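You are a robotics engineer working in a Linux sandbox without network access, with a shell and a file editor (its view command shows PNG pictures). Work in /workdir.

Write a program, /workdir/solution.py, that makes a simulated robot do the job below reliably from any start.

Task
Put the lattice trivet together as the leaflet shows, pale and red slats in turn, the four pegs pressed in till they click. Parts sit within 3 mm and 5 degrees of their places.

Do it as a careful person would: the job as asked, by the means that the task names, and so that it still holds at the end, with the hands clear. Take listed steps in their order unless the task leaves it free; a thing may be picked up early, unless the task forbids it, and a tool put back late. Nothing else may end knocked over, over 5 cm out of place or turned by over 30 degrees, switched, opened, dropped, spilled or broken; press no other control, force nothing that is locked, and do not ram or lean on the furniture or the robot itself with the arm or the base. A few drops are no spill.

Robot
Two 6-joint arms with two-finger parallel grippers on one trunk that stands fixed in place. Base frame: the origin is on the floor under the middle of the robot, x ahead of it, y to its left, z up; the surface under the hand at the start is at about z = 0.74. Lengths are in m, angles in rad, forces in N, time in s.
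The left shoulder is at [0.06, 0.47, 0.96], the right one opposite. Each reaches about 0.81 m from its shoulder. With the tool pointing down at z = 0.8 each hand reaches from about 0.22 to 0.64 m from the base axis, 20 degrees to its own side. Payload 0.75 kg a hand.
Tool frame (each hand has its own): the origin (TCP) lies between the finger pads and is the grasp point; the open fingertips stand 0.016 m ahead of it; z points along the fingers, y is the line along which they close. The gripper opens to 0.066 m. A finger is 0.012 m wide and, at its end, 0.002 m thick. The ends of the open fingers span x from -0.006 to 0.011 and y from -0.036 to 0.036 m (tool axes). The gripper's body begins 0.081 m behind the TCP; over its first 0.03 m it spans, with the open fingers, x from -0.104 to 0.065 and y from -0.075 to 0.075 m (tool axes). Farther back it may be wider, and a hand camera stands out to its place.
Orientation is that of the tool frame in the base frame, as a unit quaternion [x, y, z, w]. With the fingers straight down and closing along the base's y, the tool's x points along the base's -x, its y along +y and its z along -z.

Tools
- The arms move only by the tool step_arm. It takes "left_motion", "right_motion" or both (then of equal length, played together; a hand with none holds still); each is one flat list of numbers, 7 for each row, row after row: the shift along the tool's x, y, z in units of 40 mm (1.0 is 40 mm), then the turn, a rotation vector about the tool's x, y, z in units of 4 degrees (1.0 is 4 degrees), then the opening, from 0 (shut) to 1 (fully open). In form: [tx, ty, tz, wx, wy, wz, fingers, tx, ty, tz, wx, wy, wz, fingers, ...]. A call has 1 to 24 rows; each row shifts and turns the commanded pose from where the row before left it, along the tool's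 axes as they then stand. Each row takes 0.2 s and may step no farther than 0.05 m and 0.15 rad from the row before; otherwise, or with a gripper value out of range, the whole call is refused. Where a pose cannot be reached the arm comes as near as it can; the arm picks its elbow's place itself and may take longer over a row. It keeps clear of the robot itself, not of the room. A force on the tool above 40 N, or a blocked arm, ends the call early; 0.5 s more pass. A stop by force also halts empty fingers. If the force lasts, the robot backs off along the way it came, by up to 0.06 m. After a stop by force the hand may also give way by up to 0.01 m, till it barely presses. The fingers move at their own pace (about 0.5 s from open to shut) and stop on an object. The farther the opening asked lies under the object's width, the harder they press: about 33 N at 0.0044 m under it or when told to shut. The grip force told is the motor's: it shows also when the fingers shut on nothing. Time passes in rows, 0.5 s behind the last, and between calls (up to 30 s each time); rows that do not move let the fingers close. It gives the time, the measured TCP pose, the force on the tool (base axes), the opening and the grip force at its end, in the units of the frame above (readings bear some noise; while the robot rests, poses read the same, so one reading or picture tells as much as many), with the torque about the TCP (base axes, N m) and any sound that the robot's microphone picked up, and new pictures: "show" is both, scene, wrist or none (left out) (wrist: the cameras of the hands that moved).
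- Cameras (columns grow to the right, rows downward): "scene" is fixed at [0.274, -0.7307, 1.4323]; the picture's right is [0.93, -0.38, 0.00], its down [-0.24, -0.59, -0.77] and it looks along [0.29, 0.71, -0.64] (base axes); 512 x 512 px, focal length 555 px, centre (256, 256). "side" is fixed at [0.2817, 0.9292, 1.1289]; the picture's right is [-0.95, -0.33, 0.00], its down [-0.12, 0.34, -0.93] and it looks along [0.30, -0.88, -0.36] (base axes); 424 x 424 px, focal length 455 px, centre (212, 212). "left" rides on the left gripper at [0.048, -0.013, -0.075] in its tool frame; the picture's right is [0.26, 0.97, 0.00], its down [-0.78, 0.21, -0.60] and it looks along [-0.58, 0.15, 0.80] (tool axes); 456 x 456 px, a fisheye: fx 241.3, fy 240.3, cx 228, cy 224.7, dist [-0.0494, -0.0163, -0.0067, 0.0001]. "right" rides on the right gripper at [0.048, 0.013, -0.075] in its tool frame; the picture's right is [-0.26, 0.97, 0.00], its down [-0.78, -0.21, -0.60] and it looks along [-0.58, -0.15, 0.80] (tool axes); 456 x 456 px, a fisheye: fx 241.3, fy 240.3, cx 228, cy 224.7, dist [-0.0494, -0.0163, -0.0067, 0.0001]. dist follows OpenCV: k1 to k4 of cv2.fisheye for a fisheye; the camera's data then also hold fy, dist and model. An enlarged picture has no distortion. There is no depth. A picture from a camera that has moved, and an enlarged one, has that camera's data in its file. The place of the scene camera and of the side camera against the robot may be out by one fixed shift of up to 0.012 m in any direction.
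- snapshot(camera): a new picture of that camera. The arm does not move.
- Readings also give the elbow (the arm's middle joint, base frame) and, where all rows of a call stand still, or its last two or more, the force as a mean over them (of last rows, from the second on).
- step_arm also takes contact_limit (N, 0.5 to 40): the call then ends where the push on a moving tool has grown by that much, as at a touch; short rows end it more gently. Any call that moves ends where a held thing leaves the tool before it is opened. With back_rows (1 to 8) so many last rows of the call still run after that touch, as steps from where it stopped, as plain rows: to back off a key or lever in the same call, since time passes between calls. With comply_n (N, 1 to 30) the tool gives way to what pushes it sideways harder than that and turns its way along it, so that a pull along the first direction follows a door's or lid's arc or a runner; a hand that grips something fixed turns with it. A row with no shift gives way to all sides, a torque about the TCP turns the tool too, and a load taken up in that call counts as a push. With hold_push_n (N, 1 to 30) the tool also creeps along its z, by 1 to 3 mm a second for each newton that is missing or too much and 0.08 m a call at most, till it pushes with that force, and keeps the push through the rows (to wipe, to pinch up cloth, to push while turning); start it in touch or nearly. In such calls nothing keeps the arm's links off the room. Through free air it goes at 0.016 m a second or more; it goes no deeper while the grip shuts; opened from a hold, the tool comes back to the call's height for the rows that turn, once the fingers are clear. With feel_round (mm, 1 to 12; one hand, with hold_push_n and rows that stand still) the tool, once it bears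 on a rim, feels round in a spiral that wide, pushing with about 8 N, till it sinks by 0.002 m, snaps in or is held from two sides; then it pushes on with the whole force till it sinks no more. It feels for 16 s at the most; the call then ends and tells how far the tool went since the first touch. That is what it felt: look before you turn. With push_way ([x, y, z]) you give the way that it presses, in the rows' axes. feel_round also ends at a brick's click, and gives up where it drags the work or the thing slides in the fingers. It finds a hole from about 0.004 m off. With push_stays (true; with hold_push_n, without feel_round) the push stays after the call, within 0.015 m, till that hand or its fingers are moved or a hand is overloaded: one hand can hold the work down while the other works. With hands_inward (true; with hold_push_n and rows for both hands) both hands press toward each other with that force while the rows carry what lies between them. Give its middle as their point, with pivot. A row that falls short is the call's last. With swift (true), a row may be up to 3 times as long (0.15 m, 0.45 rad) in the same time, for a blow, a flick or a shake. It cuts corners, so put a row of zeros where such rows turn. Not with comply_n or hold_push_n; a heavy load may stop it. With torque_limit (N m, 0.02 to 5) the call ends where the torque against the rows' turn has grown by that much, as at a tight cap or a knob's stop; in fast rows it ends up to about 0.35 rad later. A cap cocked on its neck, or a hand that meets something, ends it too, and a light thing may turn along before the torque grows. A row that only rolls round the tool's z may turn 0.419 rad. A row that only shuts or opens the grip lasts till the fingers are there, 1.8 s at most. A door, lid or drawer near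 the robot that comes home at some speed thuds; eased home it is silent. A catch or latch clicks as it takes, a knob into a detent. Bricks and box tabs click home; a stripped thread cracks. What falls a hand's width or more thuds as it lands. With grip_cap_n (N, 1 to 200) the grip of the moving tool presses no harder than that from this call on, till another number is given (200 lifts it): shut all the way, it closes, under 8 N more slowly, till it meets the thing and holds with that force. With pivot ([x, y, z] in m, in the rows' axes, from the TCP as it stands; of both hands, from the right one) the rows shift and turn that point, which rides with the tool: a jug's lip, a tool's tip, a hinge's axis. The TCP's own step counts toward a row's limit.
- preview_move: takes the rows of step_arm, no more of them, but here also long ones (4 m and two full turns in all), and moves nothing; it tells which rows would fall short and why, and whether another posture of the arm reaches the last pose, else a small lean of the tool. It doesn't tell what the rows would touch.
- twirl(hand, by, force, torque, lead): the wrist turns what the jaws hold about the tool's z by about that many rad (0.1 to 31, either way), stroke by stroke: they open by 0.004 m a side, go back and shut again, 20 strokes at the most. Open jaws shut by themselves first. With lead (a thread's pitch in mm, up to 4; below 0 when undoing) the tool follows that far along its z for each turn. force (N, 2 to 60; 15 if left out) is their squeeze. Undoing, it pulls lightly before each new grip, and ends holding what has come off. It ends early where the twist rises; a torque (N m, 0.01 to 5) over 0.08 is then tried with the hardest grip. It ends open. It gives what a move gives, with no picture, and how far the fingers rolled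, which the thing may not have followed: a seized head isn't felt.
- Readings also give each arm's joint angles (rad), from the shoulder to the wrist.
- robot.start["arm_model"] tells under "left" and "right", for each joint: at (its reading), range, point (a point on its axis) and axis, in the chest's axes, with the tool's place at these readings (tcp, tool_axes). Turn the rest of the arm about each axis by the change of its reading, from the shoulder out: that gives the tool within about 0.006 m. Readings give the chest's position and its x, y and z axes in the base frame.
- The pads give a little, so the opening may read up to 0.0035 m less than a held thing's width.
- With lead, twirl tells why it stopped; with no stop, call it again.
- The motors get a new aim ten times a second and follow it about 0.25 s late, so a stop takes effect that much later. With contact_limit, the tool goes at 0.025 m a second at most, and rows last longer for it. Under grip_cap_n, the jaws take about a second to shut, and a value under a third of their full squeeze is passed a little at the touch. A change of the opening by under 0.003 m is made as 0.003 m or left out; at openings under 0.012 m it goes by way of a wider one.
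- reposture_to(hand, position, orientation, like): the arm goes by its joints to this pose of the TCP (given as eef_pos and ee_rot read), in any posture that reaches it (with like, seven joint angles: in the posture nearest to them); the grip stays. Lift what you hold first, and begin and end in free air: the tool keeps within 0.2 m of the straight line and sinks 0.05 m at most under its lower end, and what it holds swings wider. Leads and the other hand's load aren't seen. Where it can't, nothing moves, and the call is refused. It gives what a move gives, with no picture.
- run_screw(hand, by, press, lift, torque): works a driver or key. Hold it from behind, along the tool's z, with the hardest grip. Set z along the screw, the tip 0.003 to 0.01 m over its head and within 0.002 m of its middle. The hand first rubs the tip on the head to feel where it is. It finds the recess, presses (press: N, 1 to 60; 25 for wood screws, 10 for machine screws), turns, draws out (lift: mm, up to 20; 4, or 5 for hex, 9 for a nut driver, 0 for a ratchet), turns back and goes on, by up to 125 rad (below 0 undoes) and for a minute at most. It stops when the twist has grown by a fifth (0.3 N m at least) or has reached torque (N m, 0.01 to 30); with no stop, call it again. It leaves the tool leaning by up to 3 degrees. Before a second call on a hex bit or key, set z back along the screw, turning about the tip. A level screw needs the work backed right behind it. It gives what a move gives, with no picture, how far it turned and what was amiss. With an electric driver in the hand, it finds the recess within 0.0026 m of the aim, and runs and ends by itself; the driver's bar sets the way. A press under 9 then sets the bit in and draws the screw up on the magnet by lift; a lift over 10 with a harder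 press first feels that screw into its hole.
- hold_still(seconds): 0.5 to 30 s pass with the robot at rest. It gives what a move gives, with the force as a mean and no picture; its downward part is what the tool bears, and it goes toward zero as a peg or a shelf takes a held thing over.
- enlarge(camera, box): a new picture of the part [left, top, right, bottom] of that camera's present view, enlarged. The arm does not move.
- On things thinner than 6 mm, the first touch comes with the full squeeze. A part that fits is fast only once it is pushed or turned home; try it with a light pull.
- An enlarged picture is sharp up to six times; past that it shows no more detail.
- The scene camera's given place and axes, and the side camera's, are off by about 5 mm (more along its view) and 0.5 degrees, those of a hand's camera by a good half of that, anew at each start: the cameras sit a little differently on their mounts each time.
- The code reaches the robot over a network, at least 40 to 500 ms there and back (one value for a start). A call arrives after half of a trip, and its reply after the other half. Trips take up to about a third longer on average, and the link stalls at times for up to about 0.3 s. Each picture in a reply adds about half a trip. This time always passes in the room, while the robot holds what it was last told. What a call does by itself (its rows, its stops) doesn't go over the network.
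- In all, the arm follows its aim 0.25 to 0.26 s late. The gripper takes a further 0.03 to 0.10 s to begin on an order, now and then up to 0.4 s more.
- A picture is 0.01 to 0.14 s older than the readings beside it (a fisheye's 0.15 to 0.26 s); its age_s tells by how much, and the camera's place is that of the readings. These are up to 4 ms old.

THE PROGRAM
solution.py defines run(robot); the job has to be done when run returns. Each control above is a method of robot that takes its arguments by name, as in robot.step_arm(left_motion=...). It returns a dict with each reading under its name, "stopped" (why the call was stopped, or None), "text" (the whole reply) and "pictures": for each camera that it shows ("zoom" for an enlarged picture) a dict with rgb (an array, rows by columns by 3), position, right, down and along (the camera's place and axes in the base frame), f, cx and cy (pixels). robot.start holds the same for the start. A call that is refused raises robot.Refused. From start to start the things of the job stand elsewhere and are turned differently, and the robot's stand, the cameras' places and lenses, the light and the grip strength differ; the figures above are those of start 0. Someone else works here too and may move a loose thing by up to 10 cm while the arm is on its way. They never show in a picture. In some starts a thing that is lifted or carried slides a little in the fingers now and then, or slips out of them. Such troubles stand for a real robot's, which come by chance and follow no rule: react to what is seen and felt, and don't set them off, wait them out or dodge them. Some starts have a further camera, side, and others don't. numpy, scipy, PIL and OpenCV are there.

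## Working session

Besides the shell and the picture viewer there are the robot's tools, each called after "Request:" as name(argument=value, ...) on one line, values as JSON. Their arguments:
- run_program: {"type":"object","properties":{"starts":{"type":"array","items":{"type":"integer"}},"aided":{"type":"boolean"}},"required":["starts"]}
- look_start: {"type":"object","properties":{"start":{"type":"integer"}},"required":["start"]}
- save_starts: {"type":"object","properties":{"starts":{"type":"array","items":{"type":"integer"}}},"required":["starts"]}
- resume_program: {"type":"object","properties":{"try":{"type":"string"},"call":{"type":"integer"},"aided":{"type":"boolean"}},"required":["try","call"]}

Start 0 reads:
clock: 0.0
left_eef_pos: [0.4165, 0.2888, 0.978]
left_ee_rot: [0.001, 1.0, 0.003, -0.003]
left_wrist_force: [-0.2, -0.5, -0.1]
left_torque: [0.01, 0.04, -0.02]
left_finger_gap: 0.0661
left_gripper_force: 0.1
left_joint angles: [0.471, 0.171, 0.0, 1.628, -0.002, 1.353, 0.469]
left_elbow: [0.1569, 0.42, 1.2461]
right_eef_pos: [0.3491, -0.0598, 1.0215]
right_ee_rot: [-0.001, 1.0, -0.005, -0.004]
right_wrist_force: [0.2, 0.4, 0.5]
right_torque: [-0.06, 0.02, -0.01]
right_finger_gap: 0.0661
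right_gripper_force: 0.1
right_joint angles: [0.956, 0.545, 0.0, 0.908, 0.002, 1.702, 0.955]
right_elbow: [0.1791, -0.301, 1.1861]
chest position: [-0.0, -0.0, 0.9599]
chest axes: [[1.0, 0.0004, 0.0], [-0.0004, 1.0, 0.0], [0.0, 0.0, 1.0]]
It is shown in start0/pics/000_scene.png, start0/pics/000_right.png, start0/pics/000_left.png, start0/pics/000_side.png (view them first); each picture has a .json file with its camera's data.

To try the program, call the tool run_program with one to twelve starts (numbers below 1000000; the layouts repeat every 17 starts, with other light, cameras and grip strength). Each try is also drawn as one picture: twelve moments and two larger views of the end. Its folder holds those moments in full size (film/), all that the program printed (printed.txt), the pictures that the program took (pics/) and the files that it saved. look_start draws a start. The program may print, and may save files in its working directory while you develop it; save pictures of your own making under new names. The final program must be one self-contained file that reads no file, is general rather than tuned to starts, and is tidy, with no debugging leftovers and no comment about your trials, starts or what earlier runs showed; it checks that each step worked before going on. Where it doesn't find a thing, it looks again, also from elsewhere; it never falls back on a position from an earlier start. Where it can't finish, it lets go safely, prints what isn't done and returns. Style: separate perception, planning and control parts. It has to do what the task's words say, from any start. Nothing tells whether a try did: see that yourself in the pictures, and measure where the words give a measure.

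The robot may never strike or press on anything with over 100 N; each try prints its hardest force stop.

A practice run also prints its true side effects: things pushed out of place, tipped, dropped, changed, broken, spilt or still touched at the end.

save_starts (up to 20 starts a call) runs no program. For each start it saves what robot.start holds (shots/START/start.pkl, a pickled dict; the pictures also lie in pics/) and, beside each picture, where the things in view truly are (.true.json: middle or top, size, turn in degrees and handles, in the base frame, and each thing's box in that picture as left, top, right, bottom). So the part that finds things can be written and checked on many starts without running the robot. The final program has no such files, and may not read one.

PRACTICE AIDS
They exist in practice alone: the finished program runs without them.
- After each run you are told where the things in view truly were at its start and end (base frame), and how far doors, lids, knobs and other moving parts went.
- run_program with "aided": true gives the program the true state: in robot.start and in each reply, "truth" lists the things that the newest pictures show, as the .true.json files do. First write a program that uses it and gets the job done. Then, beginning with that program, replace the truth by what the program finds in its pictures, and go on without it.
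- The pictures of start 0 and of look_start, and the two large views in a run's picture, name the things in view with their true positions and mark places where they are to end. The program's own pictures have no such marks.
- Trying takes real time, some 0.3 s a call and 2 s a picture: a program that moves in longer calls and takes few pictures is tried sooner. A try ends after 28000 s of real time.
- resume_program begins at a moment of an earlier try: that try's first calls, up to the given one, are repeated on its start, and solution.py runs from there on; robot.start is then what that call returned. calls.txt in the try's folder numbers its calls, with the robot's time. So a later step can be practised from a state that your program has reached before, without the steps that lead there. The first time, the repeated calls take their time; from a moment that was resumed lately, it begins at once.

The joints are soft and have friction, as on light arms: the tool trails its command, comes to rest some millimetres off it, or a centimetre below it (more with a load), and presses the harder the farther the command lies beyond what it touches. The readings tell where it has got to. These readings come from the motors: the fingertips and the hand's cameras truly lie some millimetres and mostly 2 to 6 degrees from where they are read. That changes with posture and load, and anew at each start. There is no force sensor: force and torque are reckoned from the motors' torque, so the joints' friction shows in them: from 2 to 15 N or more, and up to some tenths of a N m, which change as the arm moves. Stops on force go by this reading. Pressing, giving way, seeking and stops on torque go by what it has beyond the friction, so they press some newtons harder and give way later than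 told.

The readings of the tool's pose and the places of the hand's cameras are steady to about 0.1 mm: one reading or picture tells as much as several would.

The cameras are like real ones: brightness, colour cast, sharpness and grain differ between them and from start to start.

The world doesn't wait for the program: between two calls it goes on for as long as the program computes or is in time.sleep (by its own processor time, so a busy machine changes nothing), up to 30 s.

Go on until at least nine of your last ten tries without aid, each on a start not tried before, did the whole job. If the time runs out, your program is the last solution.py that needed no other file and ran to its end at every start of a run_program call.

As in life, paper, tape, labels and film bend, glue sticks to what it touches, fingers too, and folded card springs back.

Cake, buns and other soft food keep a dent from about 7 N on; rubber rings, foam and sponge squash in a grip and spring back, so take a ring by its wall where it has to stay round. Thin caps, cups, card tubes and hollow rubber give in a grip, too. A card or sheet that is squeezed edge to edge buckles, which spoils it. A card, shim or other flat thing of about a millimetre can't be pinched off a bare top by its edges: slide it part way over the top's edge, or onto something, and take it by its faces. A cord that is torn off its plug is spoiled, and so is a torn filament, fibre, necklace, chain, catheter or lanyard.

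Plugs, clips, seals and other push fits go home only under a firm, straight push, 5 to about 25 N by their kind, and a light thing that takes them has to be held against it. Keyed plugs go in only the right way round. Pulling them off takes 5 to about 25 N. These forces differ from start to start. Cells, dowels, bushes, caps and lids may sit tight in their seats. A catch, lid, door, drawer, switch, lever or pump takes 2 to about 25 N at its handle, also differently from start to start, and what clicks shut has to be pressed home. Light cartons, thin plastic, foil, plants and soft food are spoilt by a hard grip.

```bash
cd /workdir; ls -laR . | head -60; nproc; free -g; python3 -c "import sys,numpy,scipy,cv2,PIL; print(sys.version,numpy.__version__,scipy.__version__,cv2.__version__,PIL.__version__)"; pip list 2>/dev/null | head -60
```

```text
.:
total 16
drwxr-xr-x  4 agent agent 4096 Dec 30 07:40 .
drwxr-xr-x 22 root  root  4096 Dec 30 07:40 ..
drwxr-xr-x  2 agent agent 4096 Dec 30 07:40 pics
drwxr-xr-x  3 agent agent 4096 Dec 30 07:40 start0

./pics:
total 8
drwxr-xr-x 2 agent agent 4096 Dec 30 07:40 .
drwxr-xr-x 4 agent agent 4096 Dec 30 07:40 ..

./start0:
total 12
drwxr-xr-x 3 agent agent 4096 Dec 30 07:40 .
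drwxr-xr-x 4 agent agent 4096 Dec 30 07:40 ..
drwxr-xr-x 2 agent agent 4096 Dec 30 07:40 pics

./start0/pics:
total 1200
drwxr-xr-x 2 agent agent   4096 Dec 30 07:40 .
drwxr-xr-x 3 agent agent   4096 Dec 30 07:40 ..
-rw-r--r-- 1 agent agent    276 Jan  1  1970 000_left.json
-rw-r--r-- 1 agent agent 259197 Jan  1  1970 000_left.png
-rw-r--r-- 1 agent agent    279 Jan  1  1970 000_right.json
-rw-r--r-- 1 agent agent 298743 Jan  1  1970 000_right.png
-rw-r--r-- 1 agent agent    197 Jan  1  1970 000_scene.json
-rw-r--r-- 1 agent agent 385810 Jan  1  1970 000_scene.png
-rw-r--r-- 1 agent agent    198 Jan  1  1970 000_side.json
-rw-r--r-- 1 agent agent 253219 Jan  1  1970 000_side.png
2
               total        used        free      shared  buff/cache   available
Mem:               3           0           3           0           0           3
Swap:              0           0           0
3.13.15 (main, Aug  5 2026, 12:25:43) [GCC 15.3.0] 2.3.5 1.16.1 4.12.0 12.3.0
```

View /workdir/start0/pics/000_scene.png

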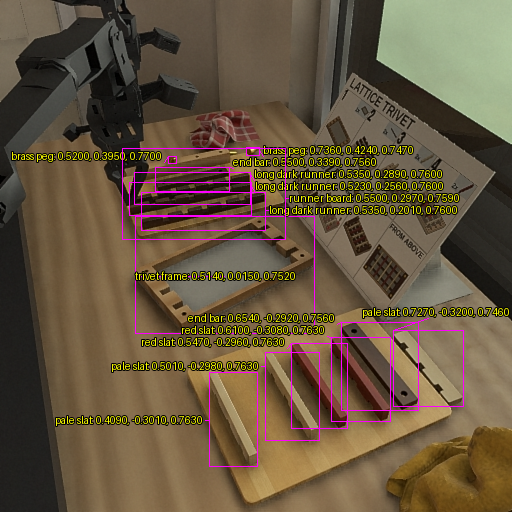

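View /workdir/start0/pics/000_right.png

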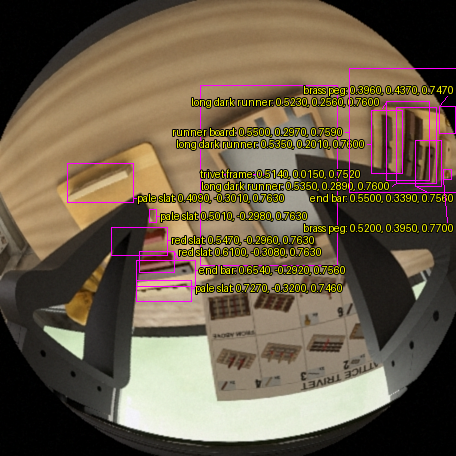

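View /workdir/start0/pics/000_left.png

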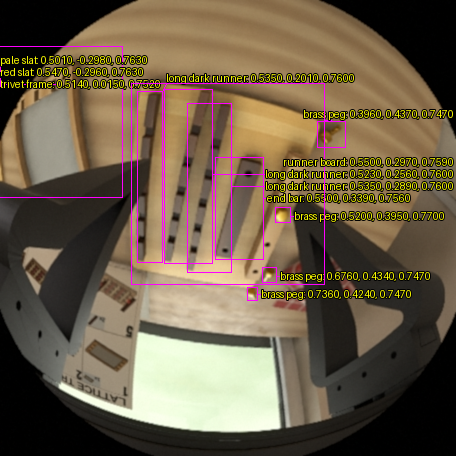

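View /workdir/start0/pics/000_side.png

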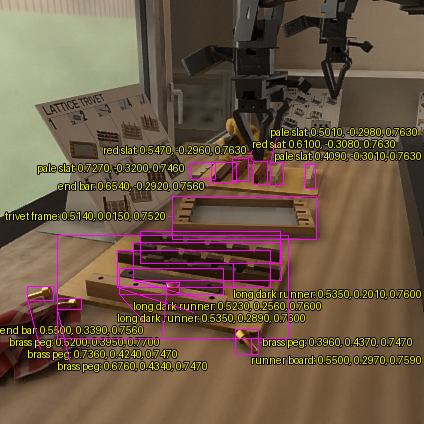

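Request:
save_starts(starts=[0,1,2,3,4,5,6,7,8,9,10,11,12,13,14,15,16])

```text
shots/0: start.pkl, pics/000_scene.true.json, pics/000_right.true.json, pics/000_left.true.json, pics/000_side.true.json
shots/1: start.pkl, pics/000_scene.true.json, pics/000_right.true.json, pics/000_left.true.json, pics/000_side.true.json
shots/2: start.pkl, pics/000_scene.true.json, pics/000_right.true.json, pics/000_left.true.json, pics/000_side.true.json
shots/3: start.pkl, pics/000_scene.true.json, pics/000_right.true.json, pics/000_left.true.json, pics/000_side.true.json
shots/4: start.pkl, pics/000_scene.true.json, pics/000_right.true.json, pics/000_left.true.json, pics/000_side.true.json
shots/5: start.pkl, pics/000_scene.true.json, pics/000_right.true.json, pics/000_left.true.json, pics/000_side.true.json
shots/6: start.pkl, pics/000_scene.true.json, pics/000_right.true.json, pics/000_left.true.json, pics/000_side.true.json
shots/7: start.pkl, pics/000_scene.true.json, pics/000_right.true.json, pics/000_left.true.json, pics/000_side.true.json
shots/8: start.pkl, pics/000_scene.true.json, pics/000_right.true.json, pics/000_left.true.json, pics/000_side.true.json
shots/9: start.pkl, pics/000_scene.true.json, pics/000_right.true.json, pics/000_left.true.json, pics/000_side.true.json
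shots/10: start.pkl, pics/000_scene.true.json, pics/000_right.true.json, pics/000_left.true.json, pics/000_side.true.json
shots/11: start.pkl, pics/000_scene.true.json, pics/000_right.true.json, pics/000_left.true.json, pics/000_side.true.json
shots/12: start.pkl, pics/000_scene.true.json, pics/000_right.true.json, pics/000_left.true.json, pics/000_side.true.json
shots/13: start.pkl, pics/000_scene.true.json, pics/000_right.true.json, pics/000_left.true.json, pics/000_side.true.json
shots/14: start.pkl, pics/000_scene.true.json, pics/000_right.true.json, pics/000_left.true.json, pics/000_side.true.json
shots/15: start.pkl, pics/000_scene.true.json, pics/000_right.true.json, pics/000_left.true.json, pics/000_side.true.json
shots/16: start.pkl, pics/000_scene.true.json, pics/000_right.true.json, pics/000_left.true.json, pics/000_side.true.json
```

```bash
cd /workdir; cat start0/pics/*.json; cat > solution.py <<'EOF'
import numpy as np
from PIL import Image
def run(robot):
    s=robot.start
    for k,v in s.items():
        if k not in('pictures',): print(k,v)
    print([m for m in dir(robot) if not m.startswith('_')])
    for name,cam,box in [('leaf','scene',[290,60,510,320]),('leafa','scene',[310,70,410,170]),('leafb','scene',[390,110,490,210]),('leafc','scene',[300,140,400,240]),('leafd','scene',[360,200,460,300]),
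        ('frame','scene',[130,190,320,380]),('run','scene',[115,120,295,280]),('slat','scene',[200,300,480,500]),('rleaf','right',[200,270,380,420]),('sframe','side',[160,150,330,280]),('srun','side',[20,200,300,380])]:
        r=robot.enlarge(camera=cam,box=box)
        p=r['pictures']['zoom']
        print(name,{k:(v if k!='rgb' else v.shape) for k,v in p.items()})
        Image.fromarray(p['rgb']).save(name+'.png')
    print(r['text'])
EOF
```

```text
{"position": [0.3689, 0.2759, 1.0526], "right": [-0.2546, 0.9671, 0.0065], "down": [0.7808, 0.2016, 0.5914], "along": [0.5706, 0.1556, -0.8064], "f": 241.3, "cx": 228.0, "cy": 224.7, "fy": 240.3, "dist": [-0.0494, -0.0163, -0.0067, 0.0001], "model": "fisheye", "age_s": 0.229}{"position": [0.3013, -0.0469, 1.0967], "right": [0.2549, 0.9669, -0.0125], "down": [0.7807, -0.1983, 0.5925], "along": [0.5705, -0.1608, -0.8055], "f": 241.3, "cx": 228.0, "cy": 224.7, "fy": 240.3, "dist": [-0.0494, -0.0163, -0.0067, 0.0001], "model": "fisheye", "age_s": 0.199}{"position": [0.274, -0.7307, 1.4323], "right": [0.926, -0.3775, 0.0], "down": [-0.2407, -0.5904, -0.7704], "along": [0.2908, 0.7134, -0.6375], "f": 554.7, "cx": 256.0, "cy": 256.0, "age_s": 0.035}{"position": [0.2817, 0.9292, 1.1289], "right": [-0.9456, -0.3254, 0.0], "down": [-0.1187, 0.3448, -0.9311], "along": [0.303, -0.8805, -0.3647], "f": 455.1, "cx": 212.0, "cy": 212.0, "age_s": 0.044}
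```

Request:
run_program(starts=[0], aided=true)

```text
start 0: the program ran to its end; ended at 4 s after 11 calls; force stops 0; side effects: none; picture: runs/002_start0/film.png
truly, at the start (base frame, m): trivet frame middle [0.514, 0.015, 0.752], turned -166.0 degrees; long dark runner middle [0.535, 0.201, 0.76], turned 0.0 degrees; long dark runner middle [0.523, 0.256, 0.76], turned 177.0 degrees; long dark runner middle [0.535, 0.289, 0.76], turned 0.0 degrees; pale slat middle [0.409, -0.301, 0.763], turned -88.0 degrees; red slat middle [0.547, -0.296, 0.763], turned -88.0 degrees; pale slat middle [0.727, -0.32, 0.746], turned -90.0 degrees; red slat middle [0.61, -0.308, 0.763], turned 91.0 degrees; pale slat middle [0.501, -0.298, 0.763], turned -88.0 degrees; end bar middle [0.55, 0.339, 0.756], turned -90.0 degrees; end bar middle [0.654, -0.292, 0.756], turned 2.0 degrees; brass peg middle [0.396, 0.437, 0.747], turned 60.0 degrees; brass peg middle [0.52, 0.395, 0.77], turned 90.0 degrees; brass peg middle [0.736, 0.424, 0.747], turned 30.0 degrees; brass peg middle [0.676, 0.434, 0.747], turned 0.0 degrees; runner board middle [0.55, 0.297, 0.759], turned -90.0 degrees
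truly, at the end (base frame, m): trivet frame middle [0.514, 0.015, 0.752], turned -166.0 degrees; long dark runner middle [0.535, 0.201, 0.76], turned 0.0 degrees; long dark runner middle [0.523, 0.256, 0.76], turned 177.0 degrees; long dark runner middle [0.535, 0.289, 0.76], turned 0.0 degrees; pale slat middle [0.409, -0.301, 0.763], turned -88.0 degrees; red slat middle [0.547, -0.296, 0.763], turned -88.0 degrees; pale slat middle [0.727, -0.32, 0.746], turned -90.0 degrees; red slat middle [0.61, -0.308, 0.763], turned 91.0 degrees; pale slat middle [0.501, -0.298, 0.763], turned -88.0 degrees; end bar middle [0.55, 0.339, 0.756], turned -90.0 degrees; end bar middle [0.654, -0.292, 0.756], turned 2.0 degrees; brass peg middle [0.396, 0.437, 0.747], turned 60.0 degrees; brass peg middle [0.52, 0.395, 0.77], turned 90.0 degrees; brass peg middle [0.736, 0.424, 0.747], turned 30.0 degrees; brass peg middle [0.676, 0.434, 0.747], turned 0.0 degrees; runner board middle [0.55, 0.297, 0.759], turned -90.0 degrees
40.0, 'cx': -276.5, 'cy': 952.3, 'age_s': 0.049, 'rgb': (512, 512, 3)}
leafb {'position': array([ 0.274 , -0.7307,  1.4323]), 'right': array([ 0.926 , -0.3775,  0.    ]), 'down': array([-0.2407, -0.5904, -0.7704]), 'along': array([ 0.2908,  0.7134, -0.6375]), 'f': 2840.0, 'cx': -686.1, 'cy': 747.5, 'age_s': 0.024, 'rgb': (512, 512, 3)}
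leafc {'position': array([ 0.274 , -0.7307,  1.4323]), 'right': array([ 0.926 , -0.3775,  0.    ]), 'down': array([-0.2407, -0.5904, -0.7704]), 'along': array([ 0.2908,  0.7134, -0.6375]), 'f': 2840.0, 'cx': -225.3, 'cy': 593.9, 'age_s': 0.023, 'rgb': (512, 512, 3)}
leafd {'position': array([ 0.274 , -0.7307,  1.4323]), 'right': array([ 0.926 , -0.3775,  0.    ]), 'down': array([-0.2407, -0.5904, -0.7704]), 'along': array([ 0.2908,  0.7134, -0.6375]), 'f': 2840.0, 'cx': -532.5, 'cy': 286.7, 'age_s': 0.045, 'rgb': (512, 512, 3)}
frame {'position': array([ 0.274 , -0.7307,  1.4323]), 'right': array([ 0.926 , -0.3775,  0.    ]), 'down': array([-0.2407, -0.5904, -0.7704]), 'along': array([ 0.2908,  0.7134, -0.6375]), 'f': 1494.7, 'cx': 339.5, 'cy': 177.9, 'age_s': 0.023, 'rgb': (512, 512, 3)}
run {'position': array([ 0.274 , -0.7307,  1.4323]), 'right': array([ 0.926 , -0.3775,  0.    ]), 'down': array([-0.2407, -0.5904, -0.7704]), 'along': array([ 0.2908,  0.7134, -0.6375]), 'f': 1577.8, 'cx': 401.1, 'cy': 415.3, 'age_s': 0.031, 'rgb': (512, 512, 3)}
slat {'position': array([ 0.274 , -0.7307,  1.4323]), 'right': array([ 0.926 , -0.3775,  0.    ]), 'down': array([-0.2407, -0.5904, -0.7704]), 'along': array([ 0.2908,  0.7134, -0.6375]), 'f': 1014.3, 'cx': 102.4, 'cy': 43.9, 'age_s': 0.026, 'rgb': (512, 512, 3)}
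rleaf {'position': array([ 0.3013, -0.0469,  1.0962]), 'right': array([ 0.2552,  0.9668, -0.0117]), 'down': array([ 0.7802, -0.1989,  0.593 ]), 'along': array([ 0.5711, -0.1605, -0.8051]), 'f': 197.5, 'cx': 32.4, 'cy': 32.4, 'age_s': 0.189, 'rgb': (456, 456, 3)}
sframe {'position': array([0.2817, 0.9292, 1.1289]), 'right': array([-0.9456, -0.3254,  0.    ]), 'down': array([-0.1187,  0.3448, -0.9311]), 'along': array([ 0.303 , -0.8805, -0.3647]), 'f': 1135.1, 'cx': 129.7, 'cy': 204.5, 'age_s': 0.052, 'rgb': (424, 424, 3)}
srun {'position': array([0.2817, 0.9292, 1.1289]), 'right': array([-0.9456, -0.3254,  0.    ]), 'down': array([-0.1187,  0.3448, -0.9311]), 'along': array([ 0.303 , -0.8805, -0.3647]), 'f': 689.2, 'cx': 290.7, 'cy': 103.0, 'age_s': 0.034, 'rgb': (424, 424, 3)}
1.51 times; it has an f, cx and cy of its own
```

```bash
cd /workdir; ls -R runs | head -60; head -c 9000 runs/002_start0/printed.txt; cat shots/0/pics/000_scene.true.json
```

```text
runs:
002_start0

runs/002_start0:
calls.txt
film
film.png
frame.png
leaf.png
leafa.png
leafb.png
leafc.png
leafd.png
pics
printed.txt
rleaf.png
run.png
sframe.png
slat.png
solution.py
srun.png

runs/002_start0/film:
00_0s.png
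01_0s.png
02_0s.png
03_0s.png
04_0s.png
05_0s.png
06_4s.png
07_4s.png
08_4s.png
09_4s.png
10_4s.png
11_4s.png

runs/002_start0/pics:
000_left.json
000_left.png
000_right.json
000_right.png
000_scene.json
000_scene.png
000_side.json
000_side.png
001_zoom.json
001_zoom.png
002_zoom.json
002_zoom.png
003_zoom.json
003_zoom.png
004_zoom.json
004_zoom.png
005_zoom.json
005_zoom.png
006_zoom.json
006_zoom.png
007_zoom.json
007_zoom.png
008_zoom.json
stopped None
text clock: 0.0
left_eef_pos: [0.4165, 0.2888, 0.978]
left_ee_rot: [0.001, 1.0, 0.003, -0.003]
left_wrist_force: [-0.2, -0.5, -0.1]
left_torque: [0.01, 0.04, -0.02]
left_finger_gap: 0.0661
left_gripper_force: 0.1
left_joint angles: [0.471, 0.171, 0.0, 1.628, -0.002, 1.353, 0.469]
left_elbow: [0.1569, 0.42, 1.2461]
right_eef_pos: [0.3491, -0.0598, 1.0215]
right_ee_rot: [-0.001, 1.0, -0.005, -0.004]
right_wrist_force: [0.2, 0.4, 0.5]
right_torque: [-0.06, 0.02, -0.01]
right_finger_gap: 0.0661
right_gripper_force: 0.1
right_joint angles: [0.956, 0.545, 0.0, 0.908, 0.002, 1.702, 0.955]
right_elbow: [0.1791, -0.301, 1.1861]
chest position: [-0.0, -0.0, 0.9599]
chest axes: [[1.0, 0.0004, 0.0], [-0.0004, 1.0, 0.0], [0.0, 0.0, 1.0]]
clock 0.0
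left_eef_pos [0.4165, 0.2888, 0.978]
left_ee_rot [0.001, 1.0, 0.003, -0.003]
left_wrist_force [-0.2, -0.5, -0.1]
left_torque [0.01, 0.04, -0.02]
left_finger_gap 0.0661
left_gripper_force 0.1
left_joint angles [0.471, 0.171, 0.0, 1.628, -0.002, 1.353, 0.469]
left_elbow [0.1569, 0.42, 1.2461]
right_eef_pos [0.3491, -0.0598, 1.0215]
right_ee_rot [-0.001, 1.0, -0.005, -0.004]
right_wrist_force [0.2, 0.4, 0.5]
right_torque [-0.06, 0.02, -0.01]
right_finger_gap 0.0661
right_gripper_force 0.1
right_joint angles [0.956, 0.545, 0.0, 0.908, 0.002, 1.702, 0.955]
right_elbow [0.1791, -0.301, 1.1861]
chest position [-0.0, -0.0, 0.9599]
chest axes [[1.0, 0.0004, 0.0], [-0.0004, 1.0, 0.0], [0.0, 0.0, 1.0]]
truth [{'name': 'trivet frame', 'centre': [0.514, 0.015, 0.752], 'size': [0.29, 0.17, 0.025], 'yaw': -166.0, 'tilt': 0, 'foot_top_z': [0.74, 0.765]}, {'name': 'long dark runner', 'centre': [0.535, 0.201, 0.76], 'size': [0.272, 0.012, 0.02], 'yaw': 0.0, 'tilt': 0, 'foot_top_z': [0.75, 0.77]}, {'name': 'long dark runner', 'centre': [0.523, 0.256, 0.76], 'size': [0.272, 0.012, 0.02], 'yaw': 177.0, 'tilt': 0, 'foot_top_z': [0.75, 0.77]}, {'name': 'long dark runner', 'centre': [0.535, 0.289, 0.76], 'size': [0.272, 0.012, 0.02], 'yaw': 0.0, 'tilt': 0, 'foot_top_z': [0.75, 0.77]}, {'name': 'pale slat', 'centre': [0.409, -0.301, 0.763], 'size': [0.146, 0.012, 0.026], 'yaw': -88.0, 'tilt': 0, 'foot_top_z': [0.75, 0.776]}, {'name': 'red slat', 'centre': [0.547, -0.296, 0.763], 'size': [0.146, 0.012, 0.026], 'yaw': -88.0, 'tilt': 0, 'foot_top_z': [0.75, 0.776]}, {'name': 'pale slat', 'centre': [0.727, -0.32, 0.746], 'size': [0.146, 0.012, 0.026], 'yaw': -90.0, 'tilt': 90, 'foot_top_z': [0.74, 0.752]}, {'name': 'red slat', 'centre': [0.61, -0.308, 0.763], 'size': [0.146, 0.012, 0.026], 'yaw': 91.0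, 'tilt': 0, 'foot_top_z': [0.75, 0.776]}, {'name': 'pale slat', 'centre': [0.501, -0.298, 0.763], 'size': [0.146, 0.012, 0.026], 'yaw': -88.0, 'tilt': 0, 'foot_top_z': [0.75, 0.776]}, {'name': 'end bar', 'centre': [0.55, 0.339, 0.756], 'size': [0.028, 0.17, 0.012], 'yaw': -90.0, 'tilt': 0, 'foot_top_z': [0.75, 0.762]}, {'name': 'end bar', 'centre': [0.654, -0.292, 0.756], 'size': [0.028, 0.17, 0.012], 'yaw': 2.0, 'tilt': 0, 'foot_top_z': [0.75, 0.762]}, {'name': 'brass peg', 'centre': [0.396, 0.437, 0.747], 'size': [0.018, 0.018, 0.037], 'yaw': 60.0, 'tilt': 79, 'foot_top_z': [0.731, 0.763]}, {'name': 'brass peg', 'centre': [0.52, 0.395, 0.77], 'size': [0.018, 0.018, 0.037], 'yaw': 90.0, 'tilt': 0, 'foot_top_z': [0.752, 0.789]}, {'name': 'brass peg', 'centre': [0.736, 0.424, 0.747], 'size': [0.018, 0.018, 0.037], 'yaw': 30.0, 'tilt': 78, 'foot_top_z': [0.735, 0.76]}, {'name': 'brass peg', 'centre': [0.676, 0.434, 0.747], 'size': [0.018, 0.018, 0.037], 'yaw': 0.0, 'tilt': 78, 'foot_top_z': [0.735, 0.76]}, {'name': 'runner board', 'centre': [0.55, 0.297, 0.759], 'size': [0.24, 0.33, 0.038], 'yaw': -90.0, 'tilt': 0, 'foot_top_z': [0.74, 0.778]}]
arm_model {'left': {'at': [0.47089, 0.17034, 0.0, 1.62839, -0.00122, 1.35298, 0.4688], 'range': [[-3.05433, 3.05433], [-1.81514, 1.22173], [0.0, 0.0], [0.03491, 3.10669], [-3.05433, 3.05433], [-1.8326, 2.19911], [-3.05433, 3.05433]], 'point': [[0.06, 0.47, -0.048], [0.06, 0.47, 0.0], [0.06, 0.47, 0.0], [0.1576, 0.4203, 0.2856], [0.3313, 0.3319, 0.2403], [0.4181, 0.2877, 0.2177], [0.4172, 0.2883, 0.113]], 'axis': [[0.0, 0.0, -1.0], [0.4537, 0.8912, 0.0], [0.0, 0.0, 0.0], [0.4537, 0.8912, 0.0], [-0.8681, 0.4419, 0.2261], [0.4539, 0.891, 0.0011], [0.0086, -0.0056, 0.9999]], 'slides': [False, False, False, False, False, False, False],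 'tcp': [0.4164, 0.2888, 0.018], 'tool_axes': [[-1.0, 0.0015, 0.0078], [0.0016, 1.0, 0.0056], [-0.0078, 0.0056, -1.0]]}, 'right': {'at': [0.95609, 0.54472, 0.0, 0.90775, 0.00175, 1.70257, 0.95452], 'range': [[-3.05433, 3.05433], [-1.81514, 1.22173], [0.0, 0.0], [0.03491, 3.10669], [-3.05433, 3.05433], [-1.8326, 2.19911], [-3.05433, 3.05433]], 'point': [[0.06, -0.47, -0.048], [0.06, -0.47, 0.0], [0.06, -0.47, 0.0], [0.179, -0.3014, 0.2257], [0.2936, -0.1392, 0.2494], [0.3508, -0.058, 0.2612], [0.3499, -0.0591, 0.1565]], 'axis': [[0.0, 0.0, 1.0], [-0.8169, 0.5767, 0.0], [0.0, 0.0, 0.0], [-0.8169, 0.5767, 0.0], [0.5727, 0.8112, 0.1182], [-0.8171, 0.5766, 0.0018], [-0.0091, -0.0098, -0.9999]], 'slides': [False, False, False, False, False, False, False], 'tcp': [0.3491, -0.06, 0.0615], 'tool_axes': [[-1.0, -0.001, 0.0083], [-0.0011, 1.0, -0.0098], [-0.0083, -0.0098, -0.9999]]}}
['Refused', 'start']
leaf {'position': array([ 0.274 , -0.7307,  1.4323]), 'right': array([ 0.926 , -0.3775,  0.    ]), 'down': array([-0.2407, -0.5904, -0.7704]), 'along': array([ 0.2908,  0.7134, -0.6375]), 'f': 1092.3, 'cx': 7.9, 'cy': 386.0, 'age_s': 0.041, 'rgb': (512, 512, 3)}
leafa {'position': array([ 0.274 , -0.7307,  1.4323]), 'right': array([ 0.926 , -0.3775,  0.    ]), 'down': array([-0.2407, -0.5904, -0.7704]), 'along': array([ 0.2908,  0.7134, -0.6375]), 'f': 2840.0, 'cx': -276.5, 'cy': 952.3, 'age_s': 0.049, 'rgb': (512, 512, 3)}
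leafb {'position': array([ 0.274 , -0.7307,  1.4323]), 'right': array([ 0.926 , -0.3775,  0.    ]), 'down': array([-0.2407, -0.5904, -0.7704]), 'along': array([ 0.2908,  0.7134, -0.6375]), 'f': 2840.0, 'cx': -686.1, 'cy': 747.5, 'age_s': 0.024, 'rgb': (512, 512, 3)}
leafc {'position': array([ 0.274 , -0.7307,  1.4323]), 'right': array([ 0.926 , -0.3775,  0.    ]), 'down': array([-0.2407, -0.5904, -0.7704]), 'along': array([ 0.2908,  0.7134, -0.6375]), 'f': 2840.0, 'cx': -225.3, 'cy': 593.9, 'age_s': 0.023, 'rgb': (512, 512, 3)}
leafd {'position': array([ 0.274 , -0.7307,  1.4323]), 'right': array([ 0.926 , -0.3775,  0.    ]), 'down': array([-0.2407, -0.5904, -0.7704]), 'along': array([ 0.2908,  0.7134, -0.6375]), 'f': 2840.0, 'cx': -532.5, 'cy': 286.7, 'age_s': 0.045, 'rgb': (512, 512, 3)}
frame {'position': array([ 0.274 , -0.7307,  1.4323]), 'right': array([ 0.926 , -0.3775,  0.    ]), 'down': array([-0.2407, -0.5904, -0.7704]), 'along': array([ 0.2908,  0.7134, -0.6375]), 'f': 1494.7, 'cx': 339.5, 'cy': 177.9, 'age_s': 0.023, 'rgb': (512, 512, 3)}
run {'position': array([ 0.274 , -0.7307,  1.4323]), 'right': array([ 0.926 , -0.3775,  0.    ]), 'down': array([-0.2407, -0.5904, -0.7704]), 'along': array([ 0.2908,  0.7134, -0.6375]), 'f': 1577.8, 'cx': 401.1, 'cy': 415.3, 'age_s': 0.031, 'rgb': (512, 512, 3)}
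slat {'position': array([ 0.274 , -0.7307,  1.4323]), 'right': array([ 0.926 , -0.3775,  0.    ]), 'down': array([-0.2407, -0.5904, -0.7704]), 'along': array([ 0.2908,  0.7134, -0.6375]), 'f': 1014.3, 'cx': 102.4, 'cy': 43.9, 'age_s': 0.026, 'rgb': (512, 512, 3)}
rleaf {'position': array([ 0.3013, -0.0469,  1.0962]), 'right': array([ 0.2552,  0.9668, -0.0117]), 'down': array([ 0.7802, -0.1989,  0.593 ]), 'along': array([ 0.5711, -0.1605, -0.8051]), 'f': 197.5, 'cx': 32.4, 'cy': 32.4, 'age_s': 0.189, 'rgb': (456, 456, 3)}
sframe {'position': array([0.2817, 0.9292, 1.1289]), 'right': array([-0.9456, -0.3254,  0.    ]), 'down': array([-0.1187,  0.3448, -0.9311]), 'along': array([ 0.303 , -0.8805, -0.3647]), 'f': 1135.1, 'cx': 129.7, 'cy': 204.5, 'age_s': 0.052, 'rgb': (424, 424, 3)}
srun {'position': array([0.2817, 0.9292, 1.1289]), 'right': array([-0.9456, -0.3254,  0.    ]), 'down': array([-0.1187,  0.3448, -0.9311]), 'along': array([ 0.303 , -0.8805, -0.3647]), 'f': 689.2, 'cx': 290.7, 'cy': 103.0, 'age_s': 0.034, 'rgb': (424, 424, 3)}
1.51 times; it has an f, cx and cy of its own
{"time_s": 0.0, "things": [{"name": "trivet frame", "centre": [0.514, 0.015, 0.752], "size": [0.29, 0.17, 0.025], "yaw": -166.0, "tilt": 0, "foot_top_z": [0.74, 0.765], "box": [135, 216, 314, 333]}, {"name": "long dark runner", "centre": [0.535, 0.201, 0.76], "size": [0.272, 0.012, 0.02], "yaw": 0.0, "tilt": 0, "foot_top_z": [0.75, 0.77], "box": [141, 192, 265, 230]}, {"name": "long dark runner", "centre": [0.523, 0.256, 0.76], "size": [0.272, 0.012, 0.02], "yaw": 177.0, "tilt": 0, "foot_top_z": [0.75, 0.77], "box": [129, 182, 251, 215]}, {"name": "long dark runner", "centre": [0.535, 0.289, 0.76], "size": [0.272, 0.012, 0.02], "yaw": 0.0, "tilt": 0, "foot_top_z": [0.75, 0.77], "box": [134, 172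, 250, 204]}, {"name": "pale slat", "centre": [0.409, -0.301, 0.763], "size": [0.146, 0.012, 0.026], "yaw": -88.0, "tilt": 0, "foot_top_z": [0.75, 0.776], "box": [209, 372, 257, 466]}, {"name": "red slat", "centre": [0.547, -0.296, 0.763], "size": [0.146, 0.012, 0.026], "yaw": -88.0, "tilt": 0, "foot_top_z": [0.75, 0.776], "box": [291, 343, 347, 428]}, {"name": "pale slat", "centre": [0.727, -0.32, 0.746], "size": [0.146, 0.012, 0.026], "yaw": -90.0, "tilt": 90, "foot_top_z": [0.74, 0.752], "box": [393, 330, 463, 406]}, {"name": "red slat", "centre": [0.61, -0.308, 0.763], "size": [0.146, 0.012, 0.026], "yaw": 91.0, "tilt": 0, "foot_top_z": [0.75, 0.776], "box": [331, 337, 390, 421]}, {"name": "pale slat", "centre": [0.501, -0.298, 0.763], "size": [0.146, 0.012, 0.026], "yaw": -88.0, "tilt": 0, "foot_top_z": [0.75, 0.776], "box": [265, 352, 319, 440]}, {"name": "end bar", "centre": [0.55, 0.339, 0.756], "size": [0.028, 0.17, 0.012], "yaw": -90.0, "tilt": 0, "foot_top_z": [0.75, 0.762], "box": [155, 167, 229, 191]}, {"name": "end bar", "centre": [0.654, -0.292, 0.756], "size": [0.028, 0.17, 0.012], "yaw": 2.0, "tilt": 0, "foot_top_z": [0.75, 0.762], "box": [341, 322, 418, 410]}, {"name": "brass peg", "centre": [0.396, 0.437, 0.747], "size": [0.018, 0.018, 0.037], "yaw": 60.0, "tilt": 79, "foot_top_z": [0.731, 0.763]}, {"name": "brass peg", "centre": [0.52, 0.395, 0.77], "size": [0.018, 0.018, 0.037], "yaw": 90.0, "tilt": 0, "foot_top_z": [0.752, 0.789], "box": [168, 156, 176, 163]}, {"name": "brass peg", "centre": [0.736, 0.424, 0.747], "size": [0.018, 0.018, 0.037], "yaw": 30.0, "tilt": 78, "foot_top_z": [0.735, 0.76], "box": [246, 147, 259, 155]}, {"name": "brass peg", "centre": [0.676, 0.434, 0.747], "size": [0.018, 0.018, 0.037], "yaw": 0.0, "tilt": 78, "foot_top_z":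 [0.735, 0.76]}, {"name": "runner board", "centre": [0.55, 0.297, 0.759], "size": [0.24, 0.33, 0.038], "yaw": -90.0, "tilt": 0, "foot_top_z": [0.74, 0.778], "box": [122, 148, 285, 239]}]}
```

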